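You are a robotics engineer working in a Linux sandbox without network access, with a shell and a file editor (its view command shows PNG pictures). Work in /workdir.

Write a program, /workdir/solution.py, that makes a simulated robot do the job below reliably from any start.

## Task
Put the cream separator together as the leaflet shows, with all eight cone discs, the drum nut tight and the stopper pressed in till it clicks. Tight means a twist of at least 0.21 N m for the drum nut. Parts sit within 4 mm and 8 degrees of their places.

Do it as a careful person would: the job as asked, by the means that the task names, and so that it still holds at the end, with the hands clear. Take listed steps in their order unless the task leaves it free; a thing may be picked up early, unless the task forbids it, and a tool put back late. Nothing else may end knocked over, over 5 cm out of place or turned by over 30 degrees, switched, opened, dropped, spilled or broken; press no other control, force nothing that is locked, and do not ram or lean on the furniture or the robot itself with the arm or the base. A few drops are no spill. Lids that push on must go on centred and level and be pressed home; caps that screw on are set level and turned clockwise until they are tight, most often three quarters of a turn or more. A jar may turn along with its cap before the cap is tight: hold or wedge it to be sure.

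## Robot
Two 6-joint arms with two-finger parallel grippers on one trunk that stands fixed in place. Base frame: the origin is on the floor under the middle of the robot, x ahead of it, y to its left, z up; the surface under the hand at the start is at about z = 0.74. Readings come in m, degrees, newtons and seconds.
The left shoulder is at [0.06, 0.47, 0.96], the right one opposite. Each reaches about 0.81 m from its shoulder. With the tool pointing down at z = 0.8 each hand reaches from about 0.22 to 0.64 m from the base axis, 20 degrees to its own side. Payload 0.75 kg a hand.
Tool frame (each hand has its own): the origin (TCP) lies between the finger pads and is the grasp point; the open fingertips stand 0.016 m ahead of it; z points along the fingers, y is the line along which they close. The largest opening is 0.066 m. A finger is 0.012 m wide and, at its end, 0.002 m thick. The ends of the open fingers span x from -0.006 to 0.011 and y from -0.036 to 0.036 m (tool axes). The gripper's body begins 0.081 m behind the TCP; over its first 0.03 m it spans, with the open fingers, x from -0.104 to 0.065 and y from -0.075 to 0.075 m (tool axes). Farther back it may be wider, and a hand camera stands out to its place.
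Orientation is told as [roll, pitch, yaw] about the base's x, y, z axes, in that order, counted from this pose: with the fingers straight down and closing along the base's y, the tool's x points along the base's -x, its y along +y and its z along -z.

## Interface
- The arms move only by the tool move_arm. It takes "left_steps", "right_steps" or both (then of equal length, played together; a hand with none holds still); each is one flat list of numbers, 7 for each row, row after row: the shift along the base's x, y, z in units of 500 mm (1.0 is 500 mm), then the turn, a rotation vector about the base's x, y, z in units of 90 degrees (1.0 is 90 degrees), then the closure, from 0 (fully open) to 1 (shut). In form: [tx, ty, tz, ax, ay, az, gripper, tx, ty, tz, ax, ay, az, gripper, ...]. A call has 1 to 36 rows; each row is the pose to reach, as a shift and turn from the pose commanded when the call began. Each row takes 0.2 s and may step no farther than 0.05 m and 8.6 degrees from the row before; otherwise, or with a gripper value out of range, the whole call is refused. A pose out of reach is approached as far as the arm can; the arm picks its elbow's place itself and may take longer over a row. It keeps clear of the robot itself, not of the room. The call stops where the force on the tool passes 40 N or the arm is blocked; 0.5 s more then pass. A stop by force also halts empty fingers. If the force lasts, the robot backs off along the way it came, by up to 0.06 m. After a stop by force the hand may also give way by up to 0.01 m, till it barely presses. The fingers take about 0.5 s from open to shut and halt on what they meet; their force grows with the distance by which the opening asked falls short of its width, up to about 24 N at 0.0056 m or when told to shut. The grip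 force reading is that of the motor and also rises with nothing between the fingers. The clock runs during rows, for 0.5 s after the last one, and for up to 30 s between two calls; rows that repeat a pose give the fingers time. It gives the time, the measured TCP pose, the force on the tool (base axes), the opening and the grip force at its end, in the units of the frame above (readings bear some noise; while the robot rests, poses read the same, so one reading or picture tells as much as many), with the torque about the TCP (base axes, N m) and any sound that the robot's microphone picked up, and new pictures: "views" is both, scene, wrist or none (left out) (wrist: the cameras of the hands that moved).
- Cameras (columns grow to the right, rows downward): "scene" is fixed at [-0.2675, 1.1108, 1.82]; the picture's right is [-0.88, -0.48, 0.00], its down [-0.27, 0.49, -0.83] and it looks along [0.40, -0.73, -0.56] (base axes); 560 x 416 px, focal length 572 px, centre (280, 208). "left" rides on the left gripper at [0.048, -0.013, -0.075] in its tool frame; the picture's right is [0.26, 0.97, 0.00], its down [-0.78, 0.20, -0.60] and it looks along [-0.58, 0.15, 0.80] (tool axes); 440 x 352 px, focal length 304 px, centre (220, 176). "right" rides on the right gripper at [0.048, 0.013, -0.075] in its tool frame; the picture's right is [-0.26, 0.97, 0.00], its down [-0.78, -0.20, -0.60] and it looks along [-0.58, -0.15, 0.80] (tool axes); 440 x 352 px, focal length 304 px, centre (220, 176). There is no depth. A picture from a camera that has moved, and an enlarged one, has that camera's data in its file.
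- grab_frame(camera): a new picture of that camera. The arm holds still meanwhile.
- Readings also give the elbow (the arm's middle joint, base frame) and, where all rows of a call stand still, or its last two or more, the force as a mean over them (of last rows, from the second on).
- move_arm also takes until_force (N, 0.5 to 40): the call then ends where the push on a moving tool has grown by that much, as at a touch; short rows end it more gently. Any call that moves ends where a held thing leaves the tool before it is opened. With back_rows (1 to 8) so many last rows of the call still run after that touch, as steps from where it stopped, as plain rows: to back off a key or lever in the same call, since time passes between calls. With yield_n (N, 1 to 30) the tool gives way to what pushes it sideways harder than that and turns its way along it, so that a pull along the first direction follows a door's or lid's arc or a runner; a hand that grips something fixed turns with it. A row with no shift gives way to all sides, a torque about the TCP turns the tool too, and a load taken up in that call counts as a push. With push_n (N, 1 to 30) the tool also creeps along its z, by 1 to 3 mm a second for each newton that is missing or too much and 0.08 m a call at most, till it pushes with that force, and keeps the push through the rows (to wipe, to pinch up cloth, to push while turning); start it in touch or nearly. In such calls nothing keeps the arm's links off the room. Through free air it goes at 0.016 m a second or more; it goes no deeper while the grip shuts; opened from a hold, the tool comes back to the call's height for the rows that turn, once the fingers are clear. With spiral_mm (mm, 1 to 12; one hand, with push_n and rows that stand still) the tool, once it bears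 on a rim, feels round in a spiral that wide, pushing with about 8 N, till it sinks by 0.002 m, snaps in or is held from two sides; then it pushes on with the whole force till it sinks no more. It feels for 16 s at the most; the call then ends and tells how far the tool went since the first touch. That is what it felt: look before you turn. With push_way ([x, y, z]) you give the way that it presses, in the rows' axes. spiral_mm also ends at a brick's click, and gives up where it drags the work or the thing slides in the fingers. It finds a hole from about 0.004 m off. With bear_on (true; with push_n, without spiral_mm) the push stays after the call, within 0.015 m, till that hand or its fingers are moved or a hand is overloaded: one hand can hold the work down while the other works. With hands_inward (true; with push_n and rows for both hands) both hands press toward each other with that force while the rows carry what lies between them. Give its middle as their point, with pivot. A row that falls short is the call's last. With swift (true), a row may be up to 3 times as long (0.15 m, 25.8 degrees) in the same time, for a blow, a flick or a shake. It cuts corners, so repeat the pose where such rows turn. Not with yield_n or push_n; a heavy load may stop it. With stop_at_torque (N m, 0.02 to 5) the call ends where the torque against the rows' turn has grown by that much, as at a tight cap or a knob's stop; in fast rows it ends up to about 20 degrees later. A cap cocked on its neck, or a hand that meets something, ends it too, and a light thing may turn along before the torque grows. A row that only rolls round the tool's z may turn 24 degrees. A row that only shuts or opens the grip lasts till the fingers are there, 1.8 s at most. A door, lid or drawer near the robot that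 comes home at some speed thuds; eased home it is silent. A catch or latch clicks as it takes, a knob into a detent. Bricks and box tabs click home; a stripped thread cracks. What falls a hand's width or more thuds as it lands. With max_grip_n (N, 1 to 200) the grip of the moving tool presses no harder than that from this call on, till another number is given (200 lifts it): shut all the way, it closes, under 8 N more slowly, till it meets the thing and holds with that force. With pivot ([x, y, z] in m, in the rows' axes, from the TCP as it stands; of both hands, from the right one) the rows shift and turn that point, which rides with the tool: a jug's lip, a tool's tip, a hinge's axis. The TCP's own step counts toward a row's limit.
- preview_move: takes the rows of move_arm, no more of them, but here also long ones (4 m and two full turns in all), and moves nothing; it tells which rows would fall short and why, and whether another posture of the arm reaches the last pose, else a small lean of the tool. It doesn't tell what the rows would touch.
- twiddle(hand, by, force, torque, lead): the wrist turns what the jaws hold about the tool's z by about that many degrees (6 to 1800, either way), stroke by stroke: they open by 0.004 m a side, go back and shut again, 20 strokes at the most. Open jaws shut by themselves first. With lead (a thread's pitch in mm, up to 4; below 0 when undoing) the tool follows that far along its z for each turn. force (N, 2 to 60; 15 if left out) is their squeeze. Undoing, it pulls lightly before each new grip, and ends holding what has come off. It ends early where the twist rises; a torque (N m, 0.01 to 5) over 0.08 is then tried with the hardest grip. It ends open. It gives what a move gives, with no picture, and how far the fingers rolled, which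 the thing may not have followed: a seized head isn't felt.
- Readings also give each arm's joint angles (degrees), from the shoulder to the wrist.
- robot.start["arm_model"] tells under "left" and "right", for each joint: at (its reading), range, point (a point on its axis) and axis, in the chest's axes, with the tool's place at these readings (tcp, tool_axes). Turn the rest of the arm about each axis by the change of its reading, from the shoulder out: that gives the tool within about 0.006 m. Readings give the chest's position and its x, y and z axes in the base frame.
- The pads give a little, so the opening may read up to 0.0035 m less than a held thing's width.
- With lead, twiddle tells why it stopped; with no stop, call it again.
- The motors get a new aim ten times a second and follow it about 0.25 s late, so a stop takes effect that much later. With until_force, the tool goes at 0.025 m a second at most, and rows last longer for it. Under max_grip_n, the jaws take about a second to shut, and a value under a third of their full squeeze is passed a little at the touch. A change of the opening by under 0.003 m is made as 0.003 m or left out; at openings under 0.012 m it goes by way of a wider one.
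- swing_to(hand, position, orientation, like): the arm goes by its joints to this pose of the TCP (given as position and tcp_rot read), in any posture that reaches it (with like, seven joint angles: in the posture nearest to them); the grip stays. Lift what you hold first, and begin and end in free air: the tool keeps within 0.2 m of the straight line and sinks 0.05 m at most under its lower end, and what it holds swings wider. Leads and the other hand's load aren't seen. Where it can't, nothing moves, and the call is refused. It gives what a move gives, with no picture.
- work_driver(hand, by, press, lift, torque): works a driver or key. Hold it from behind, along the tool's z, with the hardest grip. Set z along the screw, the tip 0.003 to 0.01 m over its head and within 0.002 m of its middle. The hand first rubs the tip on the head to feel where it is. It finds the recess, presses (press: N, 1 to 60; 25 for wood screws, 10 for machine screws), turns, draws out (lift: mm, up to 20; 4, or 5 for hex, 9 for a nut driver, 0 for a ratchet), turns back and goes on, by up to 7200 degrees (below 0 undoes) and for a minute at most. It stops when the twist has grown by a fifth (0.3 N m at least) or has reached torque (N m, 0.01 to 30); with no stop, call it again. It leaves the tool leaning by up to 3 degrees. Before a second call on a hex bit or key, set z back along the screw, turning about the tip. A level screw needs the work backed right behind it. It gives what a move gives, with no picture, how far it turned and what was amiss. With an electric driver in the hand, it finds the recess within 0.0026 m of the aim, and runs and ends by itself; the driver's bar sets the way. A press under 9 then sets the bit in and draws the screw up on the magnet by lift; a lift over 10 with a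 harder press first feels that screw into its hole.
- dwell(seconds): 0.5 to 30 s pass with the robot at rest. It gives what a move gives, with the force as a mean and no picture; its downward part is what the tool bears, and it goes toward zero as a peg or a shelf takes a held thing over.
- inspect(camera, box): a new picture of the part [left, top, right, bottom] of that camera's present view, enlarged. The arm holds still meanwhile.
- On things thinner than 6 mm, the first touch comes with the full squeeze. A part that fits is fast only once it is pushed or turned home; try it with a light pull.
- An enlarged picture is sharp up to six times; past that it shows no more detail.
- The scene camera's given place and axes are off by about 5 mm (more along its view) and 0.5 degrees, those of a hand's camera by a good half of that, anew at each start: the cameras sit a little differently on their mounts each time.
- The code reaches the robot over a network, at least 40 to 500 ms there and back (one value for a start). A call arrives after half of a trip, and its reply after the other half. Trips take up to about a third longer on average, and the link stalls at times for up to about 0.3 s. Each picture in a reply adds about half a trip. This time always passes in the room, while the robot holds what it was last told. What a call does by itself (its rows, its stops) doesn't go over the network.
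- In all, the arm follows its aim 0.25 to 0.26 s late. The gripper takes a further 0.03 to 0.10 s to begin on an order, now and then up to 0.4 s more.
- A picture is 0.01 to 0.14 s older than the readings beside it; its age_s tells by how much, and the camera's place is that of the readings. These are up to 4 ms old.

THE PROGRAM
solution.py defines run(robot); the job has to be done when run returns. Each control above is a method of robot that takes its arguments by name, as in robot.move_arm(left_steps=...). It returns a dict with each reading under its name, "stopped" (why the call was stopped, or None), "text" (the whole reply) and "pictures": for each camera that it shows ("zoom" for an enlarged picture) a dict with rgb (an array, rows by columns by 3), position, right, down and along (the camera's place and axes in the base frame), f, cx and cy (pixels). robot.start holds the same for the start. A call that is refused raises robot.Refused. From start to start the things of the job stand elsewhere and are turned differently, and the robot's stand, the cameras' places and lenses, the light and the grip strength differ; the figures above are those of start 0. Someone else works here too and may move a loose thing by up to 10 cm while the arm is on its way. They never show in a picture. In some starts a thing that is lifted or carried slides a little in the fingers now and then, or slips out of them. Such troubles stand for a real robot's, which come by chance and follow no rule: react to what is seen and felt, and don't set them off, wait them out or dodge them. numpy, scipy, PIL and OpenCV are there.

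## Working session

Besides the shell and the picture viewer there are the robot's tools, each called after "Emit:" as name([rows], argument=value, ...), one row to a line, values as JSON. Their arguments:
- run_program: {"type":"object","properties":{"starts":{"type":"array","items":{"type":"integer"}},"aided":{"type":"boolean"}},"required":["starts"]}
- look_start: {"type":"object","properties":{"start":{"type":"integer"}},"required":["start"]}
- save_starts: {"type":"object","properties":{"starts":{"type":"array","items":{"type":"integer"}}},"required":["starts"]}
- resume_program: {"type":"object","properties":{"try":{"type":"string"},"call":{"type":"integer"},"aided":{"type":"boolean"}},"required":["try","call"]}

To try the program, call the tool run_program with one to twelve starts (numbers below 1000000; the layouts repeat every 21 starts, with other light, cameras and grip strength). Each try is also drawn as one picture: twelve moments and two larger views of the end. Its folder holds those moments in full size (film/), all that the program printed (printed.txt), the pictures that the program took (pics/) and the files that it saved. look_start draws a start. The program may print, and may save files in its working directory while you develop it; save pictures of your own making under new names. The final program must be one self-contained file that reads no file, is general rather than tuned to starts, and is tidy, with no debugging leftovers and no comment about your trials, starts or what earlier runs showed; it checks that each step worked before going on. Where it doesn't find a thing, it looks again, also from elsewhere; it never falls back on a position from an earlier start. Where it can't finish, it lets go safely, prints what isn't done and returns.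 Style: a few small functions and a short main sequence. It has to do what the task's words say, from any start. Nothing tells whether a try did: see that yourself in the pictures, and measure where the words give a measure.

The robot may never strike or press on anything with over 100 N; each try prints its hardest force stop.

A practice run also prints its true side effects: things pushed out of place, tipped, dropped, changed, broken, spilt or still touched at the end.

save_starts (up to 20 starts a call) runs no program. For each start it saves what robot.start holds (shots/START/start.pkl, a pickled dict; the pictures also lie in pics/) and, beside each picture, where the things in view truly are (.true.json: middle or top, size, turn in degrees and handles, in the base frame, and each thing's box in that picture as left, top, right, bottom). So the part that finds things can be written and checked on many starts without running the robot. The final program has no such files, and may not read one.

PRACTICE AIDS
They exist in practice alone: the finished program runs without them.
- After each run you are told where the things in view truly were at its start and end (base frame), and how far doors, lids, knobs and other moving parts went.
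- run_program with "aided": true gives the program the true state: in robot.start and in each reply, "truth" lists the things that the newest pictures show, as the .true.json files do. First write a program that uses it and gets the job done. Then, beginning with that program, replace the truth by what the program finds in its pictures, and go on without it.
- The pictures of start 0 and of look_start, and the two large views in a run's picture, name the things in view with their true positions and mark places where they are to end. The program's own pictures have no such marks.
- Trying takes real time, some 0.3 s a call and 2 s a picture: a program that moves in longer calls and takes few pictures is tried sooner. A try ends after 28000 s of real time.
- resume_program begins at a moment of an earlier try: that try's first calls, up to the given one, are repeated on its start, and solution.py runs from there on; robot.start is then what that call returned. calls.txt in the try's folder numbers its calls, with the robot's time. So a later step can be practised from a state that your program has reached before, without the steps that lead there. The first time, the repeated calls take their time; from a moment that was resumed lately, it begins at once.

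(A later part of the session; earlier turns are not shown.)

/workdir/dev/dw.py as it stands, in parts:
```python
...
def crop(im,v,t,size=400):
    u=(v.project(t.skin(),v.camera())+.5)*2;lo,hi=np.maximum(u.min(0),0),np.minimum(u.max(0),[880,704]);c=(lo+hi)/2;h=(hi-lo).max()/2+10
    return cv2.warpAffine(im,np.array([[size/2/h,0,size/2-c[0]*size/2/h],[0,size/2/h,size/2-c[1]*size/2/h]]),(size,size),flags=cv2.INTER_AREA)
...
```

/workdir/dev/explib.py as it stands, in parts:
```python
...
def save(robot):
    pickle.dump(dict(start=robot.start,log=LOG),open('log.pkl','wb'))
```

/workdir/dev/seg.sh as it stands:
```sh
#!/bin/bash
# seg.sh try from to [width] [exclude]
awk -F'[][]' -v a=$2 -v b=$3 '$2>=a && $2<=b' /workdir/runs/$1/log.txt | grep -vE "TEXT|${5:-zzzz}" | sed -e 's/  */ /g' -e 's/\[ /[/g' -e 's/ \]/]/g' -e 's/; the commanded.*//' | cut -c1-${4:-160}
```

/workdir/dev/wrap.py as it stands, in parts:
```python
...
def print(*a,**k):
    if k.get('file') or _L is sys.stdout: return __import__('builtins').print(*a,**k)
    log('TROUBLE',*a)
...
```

```bash
cd /workdir; dev/seg.sh 059_start63 165 200 190; echo; dev/seg.sh 059_start80 322 372 190
```

```text
[165] go right [37. 19. 70. -19. 89. -95.] err [-1.8 0.9 -1.4] 4.9s
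[166] look r held sup 0.93/216 ch [-0.1 -0. 0.1 -0.1 0.7 -0.] float rel [-1.7 0.1 272.1] lean [0.1 1.] | 
[167] straight to z 280.1 err [-0.7 0.5 -0.2] F [11.2, 9.4, 3.0] gap 52.1 foot 258.6
[167] settle [-0.6 0.5 0.] -> [-0.6 0.5 0.] rot [0.1 -0.3 0.3] calls 0 F [11.2, 9.4, 3.0]
[168] straight to z 268.0 err [-0. -0.5 2.2] F [2.1, 2.3, 4.0] gap 52.1 foot 248.8
[168] settle [-0.1 -0.4 0.] -> [-0.1 -0.4 0.] rot [0.3 0. -0.5] calls 0 F [2.1, 2.3, 4.0]
[169] straight to z 263.3 err [1. -0.9 0.7] F [2.2, 0.0, 4.0] gap 52.1 foot 242.7
[170] look r held sup 0.91/216 ch [0. -0. -0. 0.1 0.3 0.] float rel [1.4 -1.1 242.2] lean [-0.4 0.1] | 
[173] settle [1. -0.9 1.5] -> [0.1 -0.4 -1.4] rot [-0.1 -0. 0.2] calls 3 F [1.3, 0.2, 2.7]
[173] settle [0.1 -0.4 0.] -> [0.1 -0.4 0.] rot [-0.1 -0. 0.2] calls 0 F [1.3, 0.2, 2.7]
[174] straight to z 256.4 err [-0.1 -0.4 -0.4] F [3.7, 1.6, 3.8] gap 52.1 foot 234.7
[176] look r held sup 0.83/216 ch [-0.3 -0.1 0.2 1. -1.4 0.2] float rel [-0. -0.2 233.7] lean [0.1 -1.7] | 
[178] settle [-0.3 -0.7 0.] -> [0. -0.3 0.4] rot [0.3 -0.5 1.1] calls 2 F [0.3, -1.6, 2.6]
[178] MOVE centre float rel [-0. -0.2 233.7] lean [0.1 -1.7] -> rel [0.3 0.1 234.1] lean [-0.5 -0.3]
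[180] grip 62.1 -> 62.0 0.1 moved [-0.6 -0.4 -1.]
[182] grip 66.0 -> 66.0 0.0 moved [0.2 0.3 0.2]
[183] go right [36. 16. 66. -19. 92. -110.] err [-0.5 0.3 1.6] 0.6s
[184] look r free sup 0.98/196 ch [-0.5 -0.8 11.5 3.1 2.6 0.] float rel [-0.2 -1.1 235.5] lean [2.6 -3.1] | 
[184] MOVED True float rel [-0.2 -1.1 235.5] lean [2.6 -3.1] yaw -58 aside 1.1 over 13.4
[184] MOVE float [0.473, -0.252, 0.975] right cost 1.0 tilt 0 side 1 az 324 324 to float chamber [0.474, -0.251]
[185] grip 66.0 -> 66.0 0.1 moved [0.3 -0.1 1.]
[186] go right [25. 23. 63. 4. 95. 61.] err [1.1 0.5 0.9] 2.4s
[187] look r free sup 0.77/255 ch [-2.9 6. -0.8 -0.2 -0.2 -0.2] float rel [-3.1 5. 234.7] lean [2.4 -3.] | 
[188] straight to z 272.9 err [0.4 -2.6 -0.6] F [15.5, 6.8, 2.8] gap 66.0 
[189] settle [0.4 -2.6 -0.6] -> [-0.8 -0.2 -0.] rot [-0.2 -0.3 0.] calls 1 F [14.4, 7.6, 3.3]
[190] straight to z 257.9 err [-0.1 0. 2.1] F [0.1, 1.6, 5.0] gap 66.0 
[190] settle [-0.1 0.1 2.1] -> [-0.1 0.1 2.1] rot [0.2 -0.1 0.2] calls 0 F [0.1, 1.6, 5.0]
[191] look r free sup 0.43/396 ch [0.9 -0.9 -0.7 1.2 0.4 -0.6] float rel [-2.3 4.1 234.] lean [2.8 -4.2] | 
[192] settle [-1.1 1.2 2.5] -> [0.4 0.1 -0.1] rot [-0.1 -0.2 0.2] calls 1 F [1.1, 1.6, 4.6]
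[193] grip 0.0 -> 0.0 21.7 moved [1.5 -6.1 6.9]
[193] TROUBLE the fingers missed the float
[195] grip 10.0 -> 9.9 0.0 moved [0.2 0.2 0.3]
[197] grip 66.0 -> 65.8 0.1 moved [0.4 0.5 0.1]
[198] go right [31. 19. 59. 0. 101. 55.] err [-0.3 -0.8 0.3] 0.7s
[199] look r free sup 0.78/273 ch [0.7 -0.6 -0.1 0.9 -0.3 0.2] float rel [0.8 -0.9 223.9] lean [-0.3 -0.9] | 
[199] MOVED False float rel [0.8 -0.9 223.9] lean [-0.3 -0.9] yaw -58 aside 1.1 over 0.4
[199] CHECKPOINT 18 620s
[199] STEP 18 bowl
[199] MOVE bowl [0.645, -0.623, 0.74] right cost 0.3 tilt 0 side -1 az 300 336 to float chamber [0.473, -0.251]
[200] grip 66.0 -> 65.8 0.1 moved [0.1 0.3 1.3]

[323] settle [0.8 0.7 0.] -> [-1.2 -0.8 -3.] rot [-0.3 0.5 0.3] calls 2 F [-12.4, -5.1, -3.8]
[324] straight to z 263.6 err [0.3 -0.2 -1.3] F [2.4, 1.1, 4.7] gap 52.2 foot 240.7
[325] look r held sup 0.68/212 ch [-0.7 -0.1 0.2 0.9 -2.3 0.3] float rel [-0.8 -0.6 239.6] lean [1.7 2.1] | 
[329] settle [-0.1 -0.7 -0.4] -> [0.1 -0.1 -0.4] rot [-0.8 -0.4 -1.6] calls 4 F [10.7, 3.2, -0.8]
[329] settle [0.1 -0.1 0.] -> [0.1 -0.1 0.] rot [-0.8 -0.4 -1.6] calls 0 F [10.7, 3.2, -0.8]
[330] straight to z 256.9 err [-0.7 0.3 0.9] F [-0.9, 1.2, 3.1] gap 52.2 foot 235.9
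[332] look r held sup 0.85/216 ch [0.1 -0.1 0.8 1.4 1.8 0.3] float rel [-1.3 1. 234.6] lean [0.8 -2.5] | 
[336] settle [-1.6 1.3 0.] -> [0.3 -0.3 0.4] rot [0.3 -0.5 -1.] calls 4 F [13.1, 3.8, -0.1]
[336] MOVE centre float rel [-1.3 1. 234.6] lean [0.8 -2.5] -> rel [0.5 -0.7 235.] lean [-0.5 -0.3]
[338] grip 62.2 -> 62.2 0.0 moved [-1.3 -0.8 -0.9]
[340] grip 66.0 -> 65.9 0.1 moved [0.3 0.1 1.2]
[341] go right [21. 14. 71. 21. 72. 141.] err [-0.6 0.6 0.5] 0.6s
[342] look r free sup 0.79/192 ch [1.3 -2.5 4.8 -0.6 -2.1 -0.2] float rel [0.6 -2.5 228.8] lean [-2.1 0.6] | base:0.49/460/2
[342] MOVED True float rel [0.6 -2.5 228.8] lean [-2.1 0.6] yaw 38 aside 3.4 over 5.8
[342] MOVE float [0.526, -0.205, 0.969] right cost 1.7 tilt 10 side 1 az 0 0 to float chamber [0.525, -0.201]
[343] grip 66.0 -> 65.9 0.1 moved [0.4 -0.2 0.5]
[344] go right [32. 30. 53. -5. 87. 34.] err [1.5 -1.1 -1.9] 2.4s
[345] look r free sup 0.68/292 ch [-4.3 3. -2.5 0.3 2.4 -0.4] float rel [-3.7 0.5 226.3] lean [0.3 0.3] | 
[346] straight to z 265.2 err [-1.2 1.9 2.1] F [1.3, 2.2, 4.4] gap 65.9 
[347] settle [-1.1 1.9 2.1] -> [0.4 0.5 1.] rot [0.4 -0.3 -0.] calls 1 F [1.3, 1.1, 4.5]
[348] straight to z 250.2 err [0.7 0.4 -0.7] F [1.3, 1.3, 5.2] gap 65.9 
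[348] settle [0.7 0.5 -0.7] -> [0.7 0.5 -0.7] rot [0.3 -0.1 -0.1] calls 0 F [1.3, 1.3, 5.2]
[349] look r free sup 0.46/416 ch [1.1 -0.7 -1.3 0.5 0.3 -1.] float rel [-2.6 -0.2 225.] lean [0.7 -0.2] | 
[351] settle [-0.3 1.2 0.3] -> [-0.4 0.5 -0.2] rot [-0.4 -0.4 -0.2] calls 2 F [-2.9, -0.6, 3.3]
[352] grip 0.0 -> 52.2 32.7 moved [0. -1.7 -0.7]
[353] straight to z 249.4 err [-0.1 -1.6 -1.] F [-14.3, -8.8, -4.5] gap 52.2 foot 225.3
[354] look r held sup 0.65/340 ch [-1.4 -0.6 1.6 1.4 -2.4 -0.1] float rel [0.9 -1.1 223.9] lean [-2.1 1.4] | 
[360] settle [1.6 -1.6 -1.4] -> [-0.7 0.9 -0.5] rot [-1.7 -0.6 -0.9] calls 6 F [-2.6, -1.6, -0.8]
[362] look r held sup 0.60/332 ch [0.1 0.3 -0.1 1.2 0.7 -0.1] float rel [-1.5 2. 224.8] lean [0.3 2.8] | 
[366] settle [-1.8 2.3 0.] -> [2. 0.8 1.9] rot [-0.8 0.9 -0.7] calls 4 F [-2.7, -0.2, 1.1]
[366] MOVE centre float rel [-1.5 2. 224.8] lean [0.3 2.8] -> rel [2.3 0.5 226.7] lean [0.9 0.8]
[368] grip 62.2 -> 62.2 0.0 moved [-0.3 -1.3 -0.1]
[370] grip 66.0 -> 65.9 0.0 moved [1.2 1. 0.1]
[371] go right [35. 22. 56. -4. 94. 37.] err [0.4 -2.5 -2.1] 0.8s
[372] look r free sup 0.76/213 ch [1.2 -0.3 -1.6 0.3 -1.4 -0.] float rel [0.5 0.2 222.4] lean [-1.4 -0.3] | 
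[372] MOVED True float rel [0.5 0.2 222.4] lean [-1.4 -0.3] yaw 35 aside 1.3 over -0.9
[372] CHECKPOINT 18 976s
[372] STEP 18 bowl
[372] MOVE bowl [0.61, -0.631, 0.74] right cost 0.3 tilt 0 side 1 az 24 96 to float chamber [0.525, -0.202]
```

```bash
cd /workdir; cp -r src /tmp/src_bak11; cat src/*.py > solution.py; python3 -c "import solution"; cp solution.py /tmp/final_candidate4.py; awk 'length>130' solution.py | wc -l; NOROUTE=1 timeout 5 true
```

```text
2
```

Emit:
run_program(starts=[94,95,96,97,98,99])

```text
start 94: the program ran to its end; ended at 2476 s after 1318 calls; force stops 0; side effects: none; picture: runs/060_start94/film.png
truly, at the start (base frame, m): drum base middle [0.29, -0.007, 0.787], turned -144.0 degrees; sealing ring middle [0.342, -0.119, 0.754], turned -90.0 degrees; disc carrier middle [0.59, 0.064, 0.769], turned 10.0 degrees; cone disc middle [0.281, 0.289, 0.771], turned -94.0 degrees; cone disc middle [0.275, 0.204, 0.771], turned -94.0 degrees; cone disc middle [0.268, 0.118, 0.771], turned -94.0 degrees; cone disc middle [0.373, 0.369, 0.771], turned -94.0 degrees; cone disc middle [0.367, 0.283, 0.771], turned -94.0 degrees; cone disc middle [0.361, 0.197, 0.771], turned -94.0 degrees; cone disc middle [0.354, 0.111, 0.771], turned -94.0 degrees; necked top disc middle [0.573, 0.311, 0.759], turned 114.0 degrees; drum hood middle [0.474, 0.282, 0.777], turned -111.0 degrees; skim milk spout middle [0.285, -0.319, 0.779], turned -101.0 degrees; cream spout middle [0.532, -0.284, 0.756], turned -85.0 degrees; float chamber middle [0.414, -0.53, 0.76], turned 134.0 degrees; milk float middle [0.622, 0.175, 0.749], turned 47.0 degrees
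truly, at the end (base frame, m): skim milk spout middle [0.453, -0.019, 0.893], turned 123.0 degrees; cream spout middle [0.457, -0.072, 0.942], turned -126.0 degrees; float chamber middle [0.473, -0.051, 0.972], turned 109.0 degrees; milk float middle [0.473, -0.052, 0.973], turned 72.0 degrees; milk tank middle [0.473, -0.051, 1.031], turned -63.0 degrees; tank stopper middle [0.473, -0.051, 1.05], turned -94.0 degrees; drying board middle [0.321, 0.243, 0.762], turned -94.0 degrees
the drum nut has stopped the hand with a twist of 0.27 N m
the drum nut has stopped the hand with a twist of 0.27 N m
The separator is together, and its stopper has clicked.

start 95: the program ran to its end; ended at 2174 s after 1058 calls; force stops 0; side effects: none; picture: runs/060_start95/film.png
truly, at the start (base frame, m): drum base middle [0.276, -0.302, 0.787], turned -77.0 degrees; sealing ring middle [0.276, -0.447, 0.754], turned -89.0 degrees; disc carrier middle [0.589, -0.208, 0.769], turned -119.0 degrees; cone disc middle [0.287, 0.069, 0.771], turned -89.0 degrees; cone disc middle [0.288, -0.017, 0.771], turned -89.0 degrees; cone disc middle [0.29, -0.103, 0.771], turned -89.0 degrees; cone disc middle [0.292, -0.189, 0.771], turned -89.0 degrees; cone disc middle [0.373, 0.071, 0.771], turned -89.0 degrees; cone disc middle [0.374, -0.015, 0.771], turned -89.0 degrees; cone disc middle [0.376, -0.101, 0.771], turned -89.0 degrees; cone disc middle [0.378, -0.187, 0.771], turned -89.0 degrees; necked top disc middle [0.627, -0.412, 0.759], turned 122.0 degrees; drum hood middle [0.317, 0.186, 0.777], turned -174.0 degrees; skim milk spout middle [0.293, -0.593, 0.779], turned -85.0 degrees; cream spout middle [0.455, -0.576, 0.756], turned -87.0 degrees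; float chamber middle [0.349, -0.791, 0.76], turned 91.0 degrees
truly, at the end (base frame, m): drum hood middle [0.474, -0.349, 0.899], turned 18.0 degrees; skim milk spout middle [0.453, -0.32, 0.893], turned 124.0 degrees; cream spout middle [0.458, -0.371, 0.942], turned -126.0 degrees; float chamber middle [0.473, -0.348, 0.972], turned -173.0 degrees; milk float middle [0.472, -0.348, 0.973], turned -39.0 degrees; milk tank middle [0.473, -0.348, 1.031], turned -70.0 degrees; drum nut middle [0.473, -0.35, 0.943], turned 123.0 degrees; tank stopper middle [0.473, -0.348, 1.05], turned -97.0 degrees; seal rest middle [0.277, -0.446, 0.746], turned 1.0 degrees; stopper holder middle [0.624, -0.524, 0.757], turned -61.0 degrees
the drum hood is not where it was
the drum nut has stopped the hand with a twist of 0.27 N m
the drum nut has stopped the hand with a twist of 0.27 N m
The separator is together, and its stopper has clicked.

start 96: the program ran to its end; ended at 2510 s after 1426 calls; force stops 0; side effects: none; picture: runs/060_start96/film.png
truly, at the start (base frame, m): drum base middle [0.307, -0.152, 0.787], turned -101.0 degrees; sealing ring middle [0.372, -0.262, 0.754], turned -94.0 degrees; disc carrier middle [0.611, 0.086, 0.769], turned 126.0 degrees; cone disc middle [0.318, 0.236, 0.771], turned -88.0 degrees; cone disc middle [0.32, 0.15, 0.771], turned -88.0 degrees; cone disc middle [0.323, 0.064, 0.771], turned -88.0 degrees; cone disc middle [0.326, -0.022, 0.771], turned -88.0 degrees; cone disc middle [0.404, 0.238, 0.771], turned -88.0 degrees; cone disc middle [0.406, 0.152, 0.771], turned -88.0 degrees; cone disc middle [0.409, 0.066, 0.771], turned -88.0 degrees; cone disc middle [0.412, -0.02, 0.771],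 turned -88.0 degrees; necked top disc middle [0.55, -0.043, 0.759], turned -141.0 degrees; drum hood middle [0.524, 0.258, 0.777], turned -7.0 degrees; skim milk spout middle [0.338, -0.447, 0.779], turned -87.0 degrees; cream spout middle [0.494, -0.407, 0.756], turned -74.0 degrees; float chamber middle [0.38, -0.634, 0.76], turned 147.0 degrees
truly, at the end (base frame, m): drum hood middle [0.522, -0.199, 0.899], turned 167.0 degrees; skim milk spout middle [0.502, -0.17, 0.893], turned 125.0 degrees; cream spout middle [0.507, -0.223, 0.942], turned -125.0 degrees; float chamber middle [0.522, -0.201, 0.972], turned -118.0 degrees; milk tank middle [0.522, -0.2, 1.031], turned 137.0 degrees; tank stopper middle [0.522, -0.2, 1.05], turned -37.0 degrees
the drum nut has stopped the hand with a twist of 0.27 N m
the drum nut has stopped the hand with a twist of 0.27 N m
The separator is together, and its stopper has clicked.

start 97: the program ran to its end; ended at 1947 s after 1002 calls; force stops 0; side effects: none; picture: runs/060_start97/film.png
truly, at the start (base frame, m): drum base middle [0.288, -0.289, 0.787], turned -92.0 degrees; sealing ring middle [0.277, -0.424, 0.754], turned -86.0 degrees; disc carrier middle [0.646, -0.44, 0.769], turned -57.0 degrees; cone disc middle [0.34, 0.103, 0.771], turned -92.0 degrees; cone disc middle [0.336, 0.017, 0.771], turned -92.0 degrees; cone disc middle [0.333, -0.069, 0.771], turned -92.0 degrees; cone disc middle [0.329, -0.155, 0.771], turned -92.0 degrees; cone disc middle [0.426, 0.099, 0.771], turned -92.0 degrees; cone disc middle [0.422, 0.013, 0.771], turned -92.0 degrees; cone disc middle [0.419, -0.073, 0.771], turned -92.0 degrees; cone disc middle [0.415, -0.159, 0.771], turned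 -92.0 degrees; necked top disc middle [0.558, -0.044, 0.759], turned 41.0 degrees; drum hood middle [0.58, 0.055, 0.777], turned -96.0 degrees; skim milk spout middle [0.297, -0.593, 0.779], turned -72.0 degrees; cream spout middle [0.491, -0.598, 0.756], turned 93.0 degrees; float chamber middle [0.424, -0.854, 0.76], turned -61.0 degrees
truly, at the end (base frame, m): cone disc middle [0.473, -0.349, 0.894], turned -89.0 degrees; cone disc middle [0.473, -0.35, 0.887], turned -134.0 degrees; cone disc middle [0.474, -0.35, 0.879], turned 179.0 degrees; cone disc middle [0.472, -0.35, 0.871], turned -151.0 degrees; cone disc middle [0.473, -0.349, 0.898], turned -96.0 degrees; cone disc middle [0.473, -0.35, 0.89], turned 167.0 degrees; cone disc middle [0.473, -0.35, 0.883], turned 95.0 degrees; necked top disc middle [0.472, -0.35, 0.912], turned 21.0 degrees; drum hood middle [0.473, -0.35, 0.899], turned 153.0 degrees; skim milk spout middle [0.451, -0.321, 0.893], turned 127.0 degrees; cream spout middle [0.456, -0.372, 0.942], turned -125.0 degrees; float chamber middle [0.471, -0.35, 0.972], turned -11.0 degrees; milk tank middle [0.47, -0.349, 1.031], turned 168.0 degrees; tank stopper middle [0.47, -0.349, 1.05], turned -118.0 degrees; seal rest middle [0.277, -0.424, 0.746], turned 4.0 degrees; stopper holder middle [0.611, -0.549, 0.757], turned -93.0 degrees
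the drum nut has stopped the hand with a twist of 0.27 N m
the drum nut has stopped the hand with a twist of 0.27 N m
the float is not where it was
The separator is together, and its stopper has clicked.

start 98: the program ran to its end; ended at 2117 s after 1146 calls; force stops 0; side effects: none; picture: runs/060_start98/film.png
truly, at the start (base frame, m): drum base middle [0.314, -0.208, 0.787], turned -72.0 degrees; sealing ring middle [0.306, -0.319, 0.754], turned -86.0 degrees; disc carrier middle [0.609, -0.323, 0.769], turned -54.0 degrees; cone disc middle [0.259, 0.166, 0.771], turned -86.0 degrees; cone disc middle [0.265, 0.08, 0.771], turned -86.0 degrees; cone disc middle [0.272, -0.006, 0.771], turned -86.0 degrees; cone disc middle [0.278, -0.092, 0.771], turned -86.0 degrees; cone disc middle [0.345, 0.172, 0.771], turned -86.0 degrees; cone disc middle [0.351, 0.086, 0.771], turned -86.0 degrees; cone disc middle [0.358, 0.001, 0.771], turned -86.0 degrees; cone disc middle [0.364, -0.085, 0.771], turned -86.0 degrees; drum hood middle [0.564, 0.165, 0.777], turned -54.0 degrees; skim milk spout middle [0.305, -0.464, 0.779], turned -87.0 degrees; cream spout middle [0.438, -0.465, 0.756], turned -88.0 degrees; float chamber middle [0.334, -0.683, 0.76], turned 45.0 degrees; milk float middle [0.594, -0.172, 0.749], turned 28.0 degrees
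truly, at the end (base frame, m): drum hood middle [0.474, -0.25, 0.899], turned -104.0 degrees; skim milk spout middle [0.452, -0.22, 0.893], turned 125.0 degrees; cream spout middle [0.457, -0.273, 0.942], turned -123.0 degrees; float chamber middle [0.472, -0.251, 0.972], turned 56.0 degrees; milk tank middle [0.471, -0.251, 1.031], turned 112.0 degrees; drum nut middle [0.473, -0.25, 0.943], turned -138.0 degrees; tank stopper middle [0.471, -0.251, 1.05], turned 133.0 degrees; seal rest middle [0.306, -0.32, 0.746], turned 4.0 degrees
the drum nut has stopped the hand with a twist of 0.27 N m
the drum nut has stopped the hand with a twist of 0.27 N m
The separator is together, and its stopper has clicked.

start 99: the program ran to its end; ended at 2438 s after 1196 calls; force stops 0; side effects: none; picture: runs/060_start99/film.png
truly, at the start (base frame, m): drum base middle [0.299, -0.221, 0.787], turned -101.0 degrees; sealing ring middle [0.358, -0.331, 0.754], turned -64.0 degrees; disc carrier middle [0.556, 0.038, 0.769], turned -97.0 degrees; cone disc middle [0.329, 0.171, 0.771], turned -94.0 degrees; cone disc middle [0.324, 0.085, 0.771], turned -94.0 degrees; cone disc middle [0.318, -0.001, 0.771], turned -94.0 degrees; cone disc middle [0.313, -0.086, 0.771], turned -94.0 degrees; cone disc middle [0.415, 0.166, 0.771], turned -94.0 degrees; cone disc middle [0.409, 0.08, 0.771], turned -94.0 degrees; cone disc middle [0.404, -0.006, 0.771], turned -94.0 degrees; cone disc middle [0.399, -0.092, 0.771], turned -94.0 degrees; necked top disc middle [0.538, 0.141, 0.759], turned -71.0 degrees; drum hood middle [0.523, -0.058, 0.777], turned 45.0 degrees; skim milk spout middle [0.316, -0.513, 0.779], turned -95.0 degrees; cream spout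 middle [0.458, -0.507, 0.756], turned -85.0 degrees; float chamber middle [0.498, -0.792, 0.76], turned 89.0 degrees
truly, at the end (base frame, m): necked top disc middle [0.523, -0.3, 0.912], turned -174.0 degrees; drum hood middle [0.524, -0.299, 0.899], turned 113.0 degrees; skim milk spout middle [0.503, -0.27, 0.893], turned 124.0 degrees; cream spout middle [0.507, -0.322, 0.942], turned -125.0 degrees; float chamber middle [0.522, -0.301, 0.972], turned 151.0 degrees; milk tank middle [0.522, -0.3, 1.031], turned 2.0 degrees; tank stopper middle [0.522, -0.3, 1.05], turned -157.0 degrees; seal rest middle [0.358, -0.332, 0.746], turned 26.0 degrees
the drum base is not where it was
the drum nut has stopped the hand with a twist of 0.27 N m
the drum nut has stopped the hand with a twist of 0.27 N m
The separator is together, and its stopper has clicked.
```

Emit:
run_program(starts=[100,101,102,103,104,105])

```text
start 100: the program ran to its end; ended at 2071 s after 1219 calls; force stops 0; side effects: none; picture: runs/061_start100/film.png
truly, at the start (base frame, m): drum base middle [0.305, -0.119, 0.787], turned -102.0 degrees; sealing ring middle [0.347, -0.263, 0.754], turned -119.0 degrees; disc carrier middle [0.698, -0.203, 0.769], turned 6.0 degrees; cone disc middle [0.301, 0.255, 0.771], turned -90.0 degrees; cone disc middle [0.301, 0.169, 0.771], turned -90.0 degrees; cone disc middle [0.3, 0.083, 0.771], turned -90.0 degrees; cone disc middle [0.387, 0.254, 0.771], turned -90.0 degrees; cone disc middle [0.387, 0.168, 0.771], turned -90.0 degrees; cone disc middle [0.386, 0.082, 0.771], turned -90.0 degrees; cone disc middle [0.386, -0.004, 0.771], turned -90.0 degrees; necked top disc middle [0.528, 0.118, 0.759], turned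 178.0 degrees; drum hood middle [0.556, 0.01, 0.777], turned 174.0 degrees; skim milk spout middle [0.34, -0.44, 0.779], turned -99.0 degrees; cream spout middle [0.507, -0.445, 0.756], turned -93.0 degrees; float chamber middle [0.39, -0.632, 0.76], turned -21.0 degrees; milk float middle [0.619, 0.115, 0.749], turned -158.0 degrees
truly, at the end (base frame, m): skim milk spout middle [0.5, -0.171, 0.893], turned 128.0 degrees; cream spout middle [0.508, -0.221, 0.942], turned -125.0 degrees; float chamber middle [0.524, -0.2, 0.972], turned 86.0 degrees; milk float middle [0.526, -0.199, 0.973], turned -158.0 degrees; milk tank middle [0.524, -0.199, 1.031], turned 143.0 degrees; tank stopper middle [0.524, -0.199, 1.05], turned 172.0 degrees; seal rest middle [0.347, -0.263, 0.746], turned -29.0 degrees
the drum nut has stopped the hand with a twist of 0.27 N m
the drum nut has stopped the hand with a twist of 0.27 N m
The separator is together, and its stopper has clicked.

start 101: the program ran to its end; ended at 2684 s after 1386 calls; force stops 0; side effects: none; picture: runs/061_start101/film.png
truly, at the start (base frame, m): drum base middle [0.393, -0.16, 0.787], turned -34.0 degrees; sealing ring middle [0.37, -0.283, 0.754], turned -83.0 degrees; disc carrier middle [0.625, 0.035, 0.769], turned -107.0 degrees; cone disc middle [0.304, 0.263, 0.771], turned -87.0 degrees; cone disc middle [0.308, 0.177, 0.771], turned -87.0 degrees; cone disc middle [0.312, 0.091, 0.771], turned -87.0 degrees; cone disc middle [0.316, 0.005, 0.771], turned -87.0 degrees; cone disc middle [0.39, 0.267, 0.771], turned -87.0 degrees; cone disc middle [0.394, 0.181, 0.771], turned -87.0 degrees; cone disc middle [0.398, 0.095, 0.771], turned -87.0 degrees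; cone disc middle [0.401, 0.009, 0.771], turned -87.0 degrees; necked top disc middle [0.688, -0.141, 0.759], turned -91.0 degrees; drum hood middle [0.538, 0.197, 0.777], turned -85.0 degrees; skim milk spout middle [0.328, -0.436, 0.779], turned -79.0 degrees; cream spout middle [0.513, -0.416, 0.756], turned -59.0 degrees; float chamber middle [0.402, -0.627, 0.76], turned 28.0 degrees
truly, at the end (base frame, m): skim milk spout middle [0.502, -0.169, 0.893], turned 124.0 degrees; cream spout middle [0.508, -0.222, 0.942], turned -123.0 degrees; float chamber middle [0.523, -0.201, 0.972], turned 90.0 degrees; milk float middle [0.522, -0.202, 0.973], turned 168.0 degrees; milk tank middle [0.522, -0.201, 1.031], turned -23.0 degrees; tank stopper middle [0.522, -0.201, 1.05], turned -21.0 degrees; seal rest middle [0.368, -0.284, 0.746], turned 7.0 degrees
the drum nut has stopped the hand with a twist of 0.27 N m
the drum nut has stopped the hand with a twist of 0.27 N m
The separator is together, and its stopper has clicked.

start 102: the program ran to its end; ended at 2147 s after 1141 calls; force stops 0; side effects: none; picture: runs/061_start102/film.png
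truly, at the start (base frame, m): drum base middle [0.327, 0.006, 0.787], turned -59.0 degrees; sealing ring middle [0.318, -0.105, 0.754], turned -84.0 degrees; disc carrier middle [0.556, 0.163, 0.769], turned -36.0 degrees; cone disc middle [0.272, 0.404, 0.771], turned -88.0 degrees; cone disc middle [0.275, 0.318, 0.771], turned -88.0 degrees; cone disc middle [0.277, 0.232, 0.771], turned -88.0 degrees; cone disc middle [0.28, 0.146, 0.771], turned -88.0 degrees; cone disc middle [0.358, 0.406, 0.771], turned -88.0 degrees; cone disc middle [0.36, 0.32, 0.771], turned -88.0 degrees; cone disc middle [0.363, 0.234, 0.771], turned -88.0 degrees; cone disc middle [0.365, 0.148, 0.771], turned -88.0 degrees; necked top disc middle [0.667, -0.089, 0.759], turned 15.0 degrees; drum hood middle [0.465, 0.334, 0.777], turned 6.0 degrees; skim milk spout middle [0.273, -0.261, 0.779], turned -87.0 degrees; cream spout middle [0.528, -0.29, 0.756], turned 108.0 degrees; float chamber middle [0.34, -0.57, 0.76], turned -29.0 degrees
truly, at the end (base frame, m): skim milk spout middle [0.452, -0.02, 0.893], turned 124.0 degrees; cream spout middle [0.457, -0.071, 0.942], turned -125.0 degrees; float chamber middle [0.474, -0.05, 0.972], turned -55.0 degrees; milk float middle [0.474, -0.05, 0.973], turned 114.0 degrees; milk tank middle [0.473, -0.05, 1.031], turned 58.0 degrees; tank stopper middle [0.473, -0.05, 1.05], turned -141.0 degrees; drying board middle [0.319, 0.276, 0.762], turned -88.0 degrees
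the drum nut has stopped the hand with a twist of 0.27 N m
the drum nut has stopped the hand with a twist of 0.27 N m
The separator is together, and its stopper has clicked.

start 103: the program ran to its end; ended at 2589 s after 1264 calls; force stops 0; side effects: none; picture: runs/061_start103/film.png
truly, at the start (base frame, m): drum base middle [0.289, -0.158, 0.787], turned -81.0 degrees; sealing ring middle [0.304, -0.352, 0.754], turned -118.0 degrees; disc carrier middle [0.651, -0.211, 0.769], turned 83.0 degrees; cone disc middle [0.296, 0.211, 0.771], turned -91.0 degrees; cone disc middle [0.295, 0.125, 0.771], turned -91.0 degrees; cone disc middle [0.294, 0.039, 0.771], turned -91.0 degrees; cone disc middle [0.293, -0.047, 0.771], turned -91.0 degrees; cone disc middle [0.382, 0.21, 0.771], turned -91.0 degrees; cone disc middle [0.381, 0.124, 0.771], turned -91.0 degrees; cone disc middle [0.38, 0.038, 0.771], turned -91.0 degrees; cone disc middle [0.379, -0.048, 0.771], turned -91.0 degrees; necked top disc middle [0.572, 0.056, 0.759], turned -69.0 degrees; drum hood middle [0.507, 0.175, 0.777], turned -170.0 degrees; skim milk spout middle [0.284, -0.529, 0.779], turned -75.0 degrees; cream spout middle [0.513, -0.445, 0.756], turned -80.0 degrees; float chamber middle [0.47, -0.663, 0.76], turned 156.0 degrees
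truly, at the end (base frame, m): drum base middle [0.473, -0.25, 0.897], turned -95.0 degrees; drum hood middle [0.473, -0.25, 0.899], turned 101.0 degrees; skim milk spout middle [0.451, -0.221, 0.893], turned 127.0 degrees; cream spout middle [0.457, -0.272, 0.942], turned -125.0 degrees; float chamber middle [0.473, -0.251, 0.972], turned -135.0 degrees; milk float middle [0.471, -0.25, 0.973], turned 178.0 degrees; milk tank middle [0.472, -0.25, 1.031], turned 116.0 degrees; drum nut middle [0.473, -0.25, 0.943], turned -80.0 degrees; tank stopper middle [0.472, -0.25, 1.05], turned -84.0 degrees; seal rest middle [0.303, -0.353, 0.746], turned -28.0 degrees
the right arm stopped in row 1 (right hand): the held thing left the tool; the commanded pose is now the measured one
the drum nut has stopped the hand with a twist of 0.27 N m
the drum nut has stopped the hand with a twist of 0.27 N m
the right arm stopped in row 8 (right hand): the held thing left the tool; the commanded pose is now the measured one
The separator is together, and its stopper has clicked.

start 104: the program ran to its end; ended at 2211 s after 1340 calls; force stops 0; side effects: none; picture: runs/061_start104/film.png
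truly, at the start (base frame, m): drum base middle [0.431, 0.157, 0.787], turned 150.0 degrees; sealing ring middle [0.212, -0.08, 0.754], turned -102.0 degrees; disc carrier middle [0.536, 0.401, 0.769], turned 115.0 degrees; cone disc middle [0.229, 0.447, 0.771], turned -92.0 degrees; cone disc middle [0.226, 0.361, 0.771], turned -92.0 degrees; cone disc middle [0.223, 0.275, 0.771], turned -92.0 degrees; cone disc middle [0.219, 0.189, 0.771], turned -92.0 degrees; cone disc middle [0.315, 0.444, 0.771], turned -92.0 degrees; cone disc middle [0.312, 0.358, 0.771], turned -92.0 degrees; cone disc middle [0.308, 0.272, 0.771], turned -92.0 degrees; cone disc middle [0.305, 0.186, 0.771], turned -92.0 degrees; necked top disc middle [0.415, 0.475, 0.759], turned 35.0 degrees; drum hood middle [0.418, 0.356, 0.777], turned -7.0 degrees; skim milk spout middle [0.252, -0.271, 0.779], turned -86.0 degrees; cream spout middle [0.407, -0.192, 0.756], turned 111.0 degrees; float chamber middle [0.317, -0.464, 0.76], turned 36.0 degrees
truly, at the end (base frame, m): skim milk spout middle [0.403, 0.03, 0.893], turned 123.0 degrees; cream spout middle [0.408, -0.022, 0.942], turned -124.0 degrees; float chamber middle [0.423, -0.001, 0.972], turned -16.0 degrees; milk tank middle [0.422, -0.001, 1.031], turned 156.0 degrees; tank stopper middle [0.422, -0.001, 1.05], turned -120.0 degrees; drying board middle [0.267, 0.317, 0.762], turned -92.0 degrees
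the drum nut has stopped the hand with a twist of 0.27 N m
the drum nut has stopped the hand with a twist of 0.27 N m
The separator is together, and its stopper has clicked.

start 105: the program ran to its end; ended at 1854 s after 1103 calls; force stops 0; side effects: none; picture: runs/061_start105/film.png
truly, at the start (base frame, m): drum base middle [0.257, -0.197, 0.787], turned -101.0 degrees; sealing ring middle [0.329, -0.301, 0.754], turned -83.0 degrees; disc carrier middle [0.436, -0.054, 0.769], turned -20.0 degrees; cone disc middle [0.239, 0.172, 0.771], turned -88.0 degrees; cone disc middle [0.243, 0.086, 0.771], turned -88.0 degrees; cone disc middle [0.246, 0.0, 0.771], turned -88.0 degrees; cone disc middle [0.25, -0.086, 0.771], turned -88.0 degrees; cone disc middle [0.325, 0.175, 0.771], turned -88.0 degrees; cone disc middle [0.329, 0.089, 0.771], turned -88.0 degrees; cone disc middle [0.332, 0.003, 0.771], turned -88.0 degrees; cone disc middle [0.336, -0.083, 0.771], turned -88.0 degrees; necked top disc middle [0.615, -0.008, 0.759], turned -7.0 degrees; drum hood middle [0.486, 0.125, 0.777], turned -179.0 degrees; skim milk spout middle [0.352, -0.483, 0.779], turned 139.0 degrees; cream spout middle [0.707, -0.306, 0.756], turned 31.0 degrees; float chamber middle [0.38, -0.819, 0.76], turned -28.0 degrees
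truly, at the end (base frame, m): drum base middle [0.473, -0.25, 0.897], turned -93.0 degrees; cone disc middle [0.474, -0.249, 0.871], turned 151.0 degrees; cone disc middle [0.474, -0.25, 0.875], turned -172.0 degrees; drum hood middle [0.474, -0.25, 0.899], turned 165.0 degrees; skim milk spout middle [0.454, -0.22, 0.893], turned 122.0 degrees; cream spout middle [0.458, -0.272, 0.942], turned -125.0 degrees; float chamber middle [0.472, -0.25, 0.972], turned 70.0 degrees; milk float middle [0.474, -0.25, 0.973], turned 82.0 degrees; milk tank middle [0.472, -0.251, 1.031], turned 75.0 degrees; drum nut middle [0.473, -0.25, 0.943], turned -157.0 degrees; tank stopper middle [0.472, -0.251, 1.05], turned -138.0 degrees; seal rest middle [0.329, -0.301, 0.746], turned 7.0 degrees
the drum nut has stopped the hand with a twist of 0.27 N m
the right arm stopped in row 8 (right hand): the held thing left the tool; the commanded pose is now the measured one
the drum nut has stopped the hand with a twist of 0.27 N m
The separator is together, and its stopper has clicked.
```

```bash
cd /workdir; python3 - <<'E'
from PIL import Image, ImageDraw
import glob
for name,ss in (('a',range(94,100)),('b',range(100,106))):
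    W=Image.new('RGB',(1620,800))
    for i,s in enumerate(ss):
        m=Image.open(glob.glob(f'runs/06[01]_start{s}/film.png')[0]).convert('RGB').crop((50,600,590,1000));ImageDraw.Draw(m).text((5,5),str(s),fill='red')
        W.paste(m,(540*(i%3),400*(i//3)))
    W.save(f'/tmp/ends_{name}.png')
E
ls runs/061_start103/pics | head -5; ls runs/061_start103/pics | wc -l; grep -v "move_arm$" runs/061_start103/calls.txt | head
```

```text
000_left.json
000_left.png
000_right.json
000_right.png
000_scene.json
460
```

View /tmp/ends_a.png

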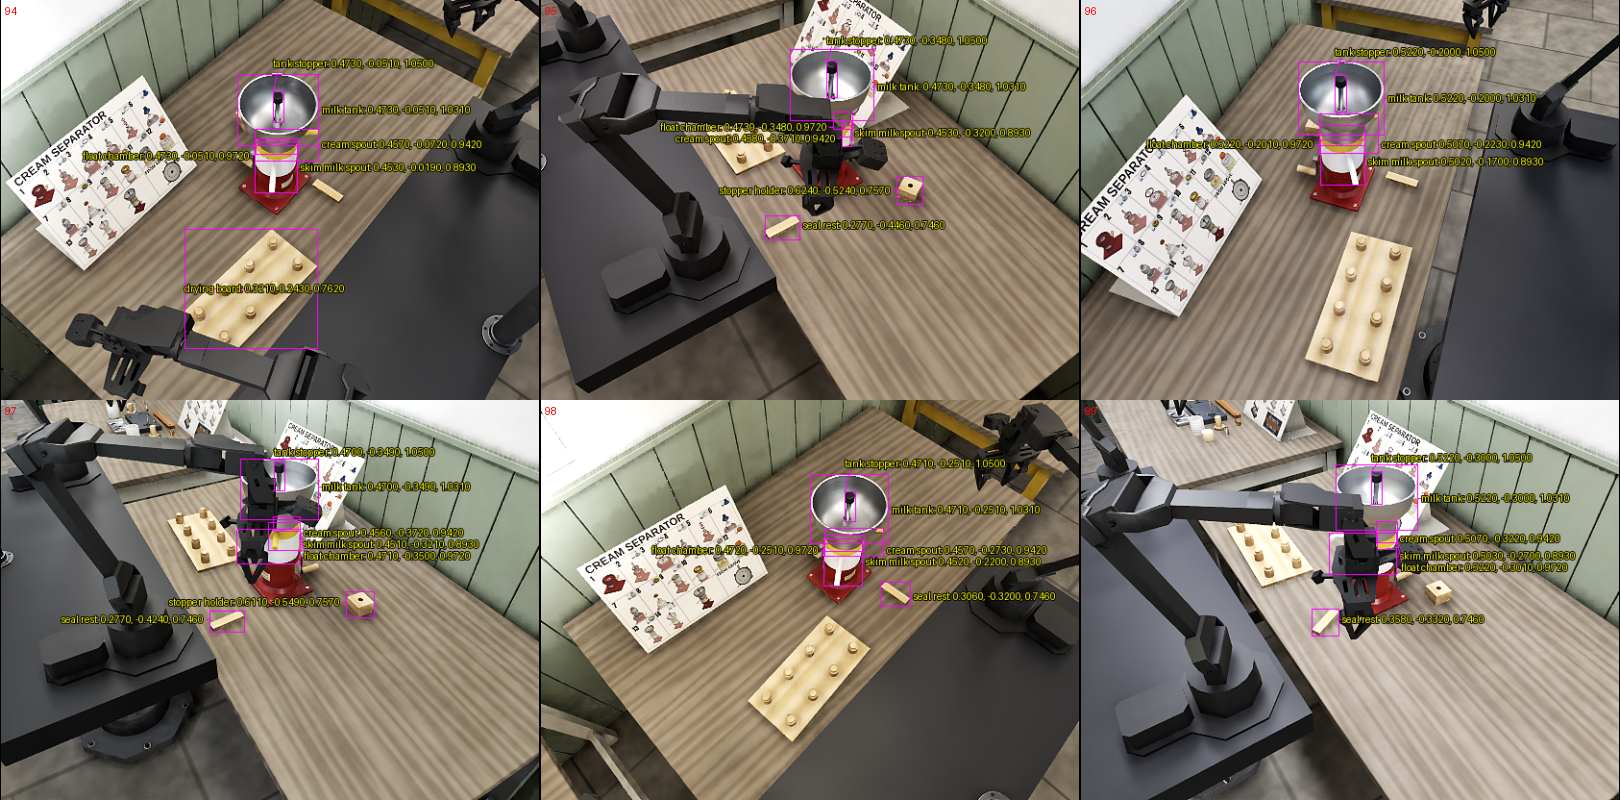

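View /tmp/ends_b.png

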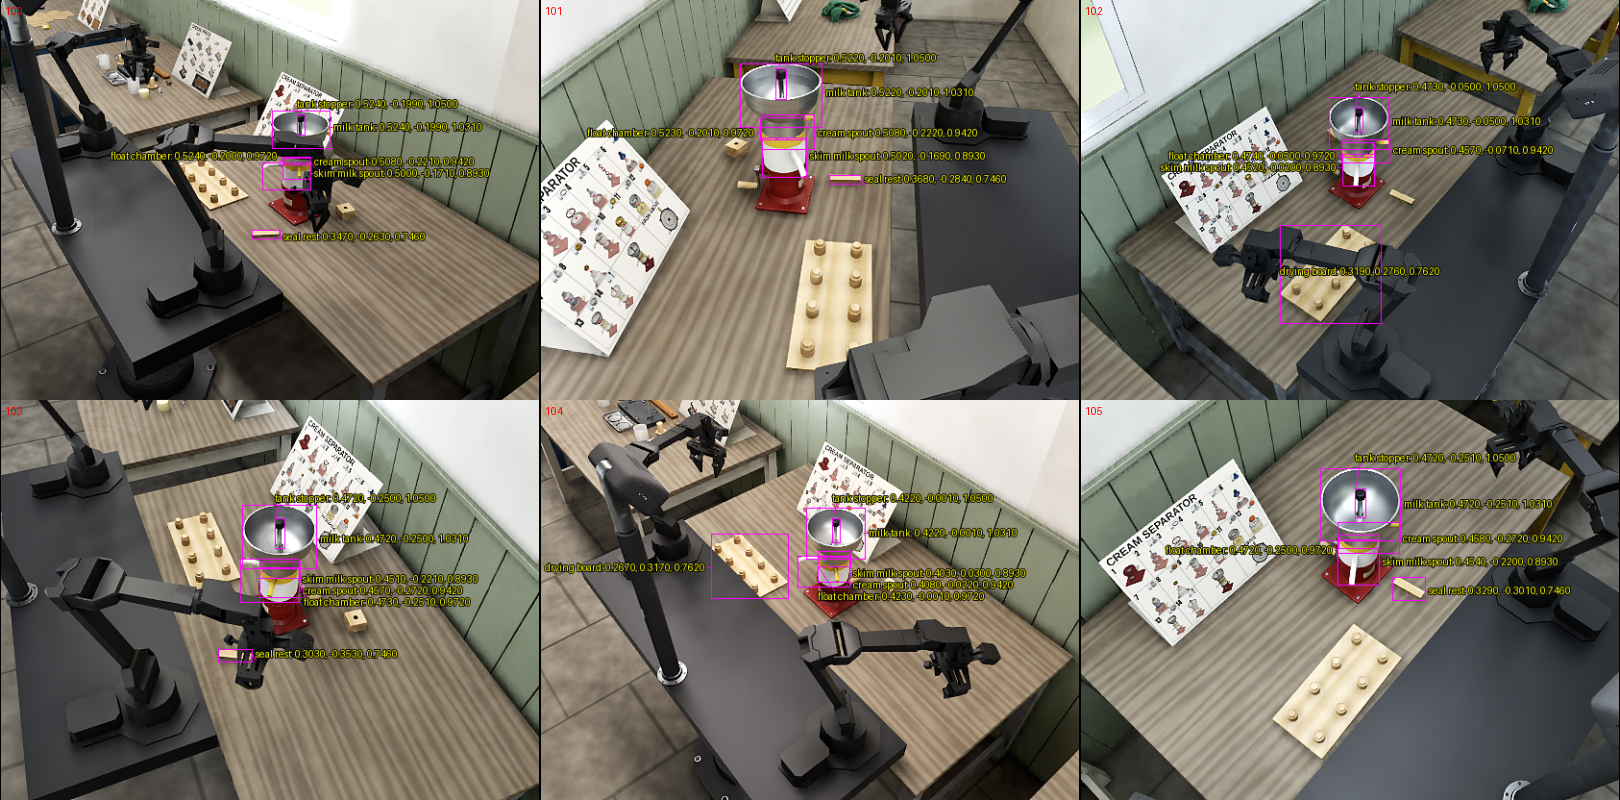

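```bash
cd /workdir; python3 - <<'E'
from PIL import Image, ImageDraw
import glob
fs=sorted(glob.glob('runs/061_start103/pics/*.png'),key=lambda f:int(f.split('/')[-1].split('_')[0]))[25:]
w,h,c=110,88,17
W=Image.new('RGB',(w*c,h*((len(fs)+c-1)//c)))
for i,f in enumerate(fs):
    m=Image.open(f).convert('RGB').resize((w,h));ImageDraw.Draw(m).text((2,2),f.split('/')[-1][:6],fill='yellow');W.paste(m,(w*(i%c),h*(i//c)))
W.save('/tmp/m103.png');print(W.size)
E
```

```text
(1870, 1144)
```

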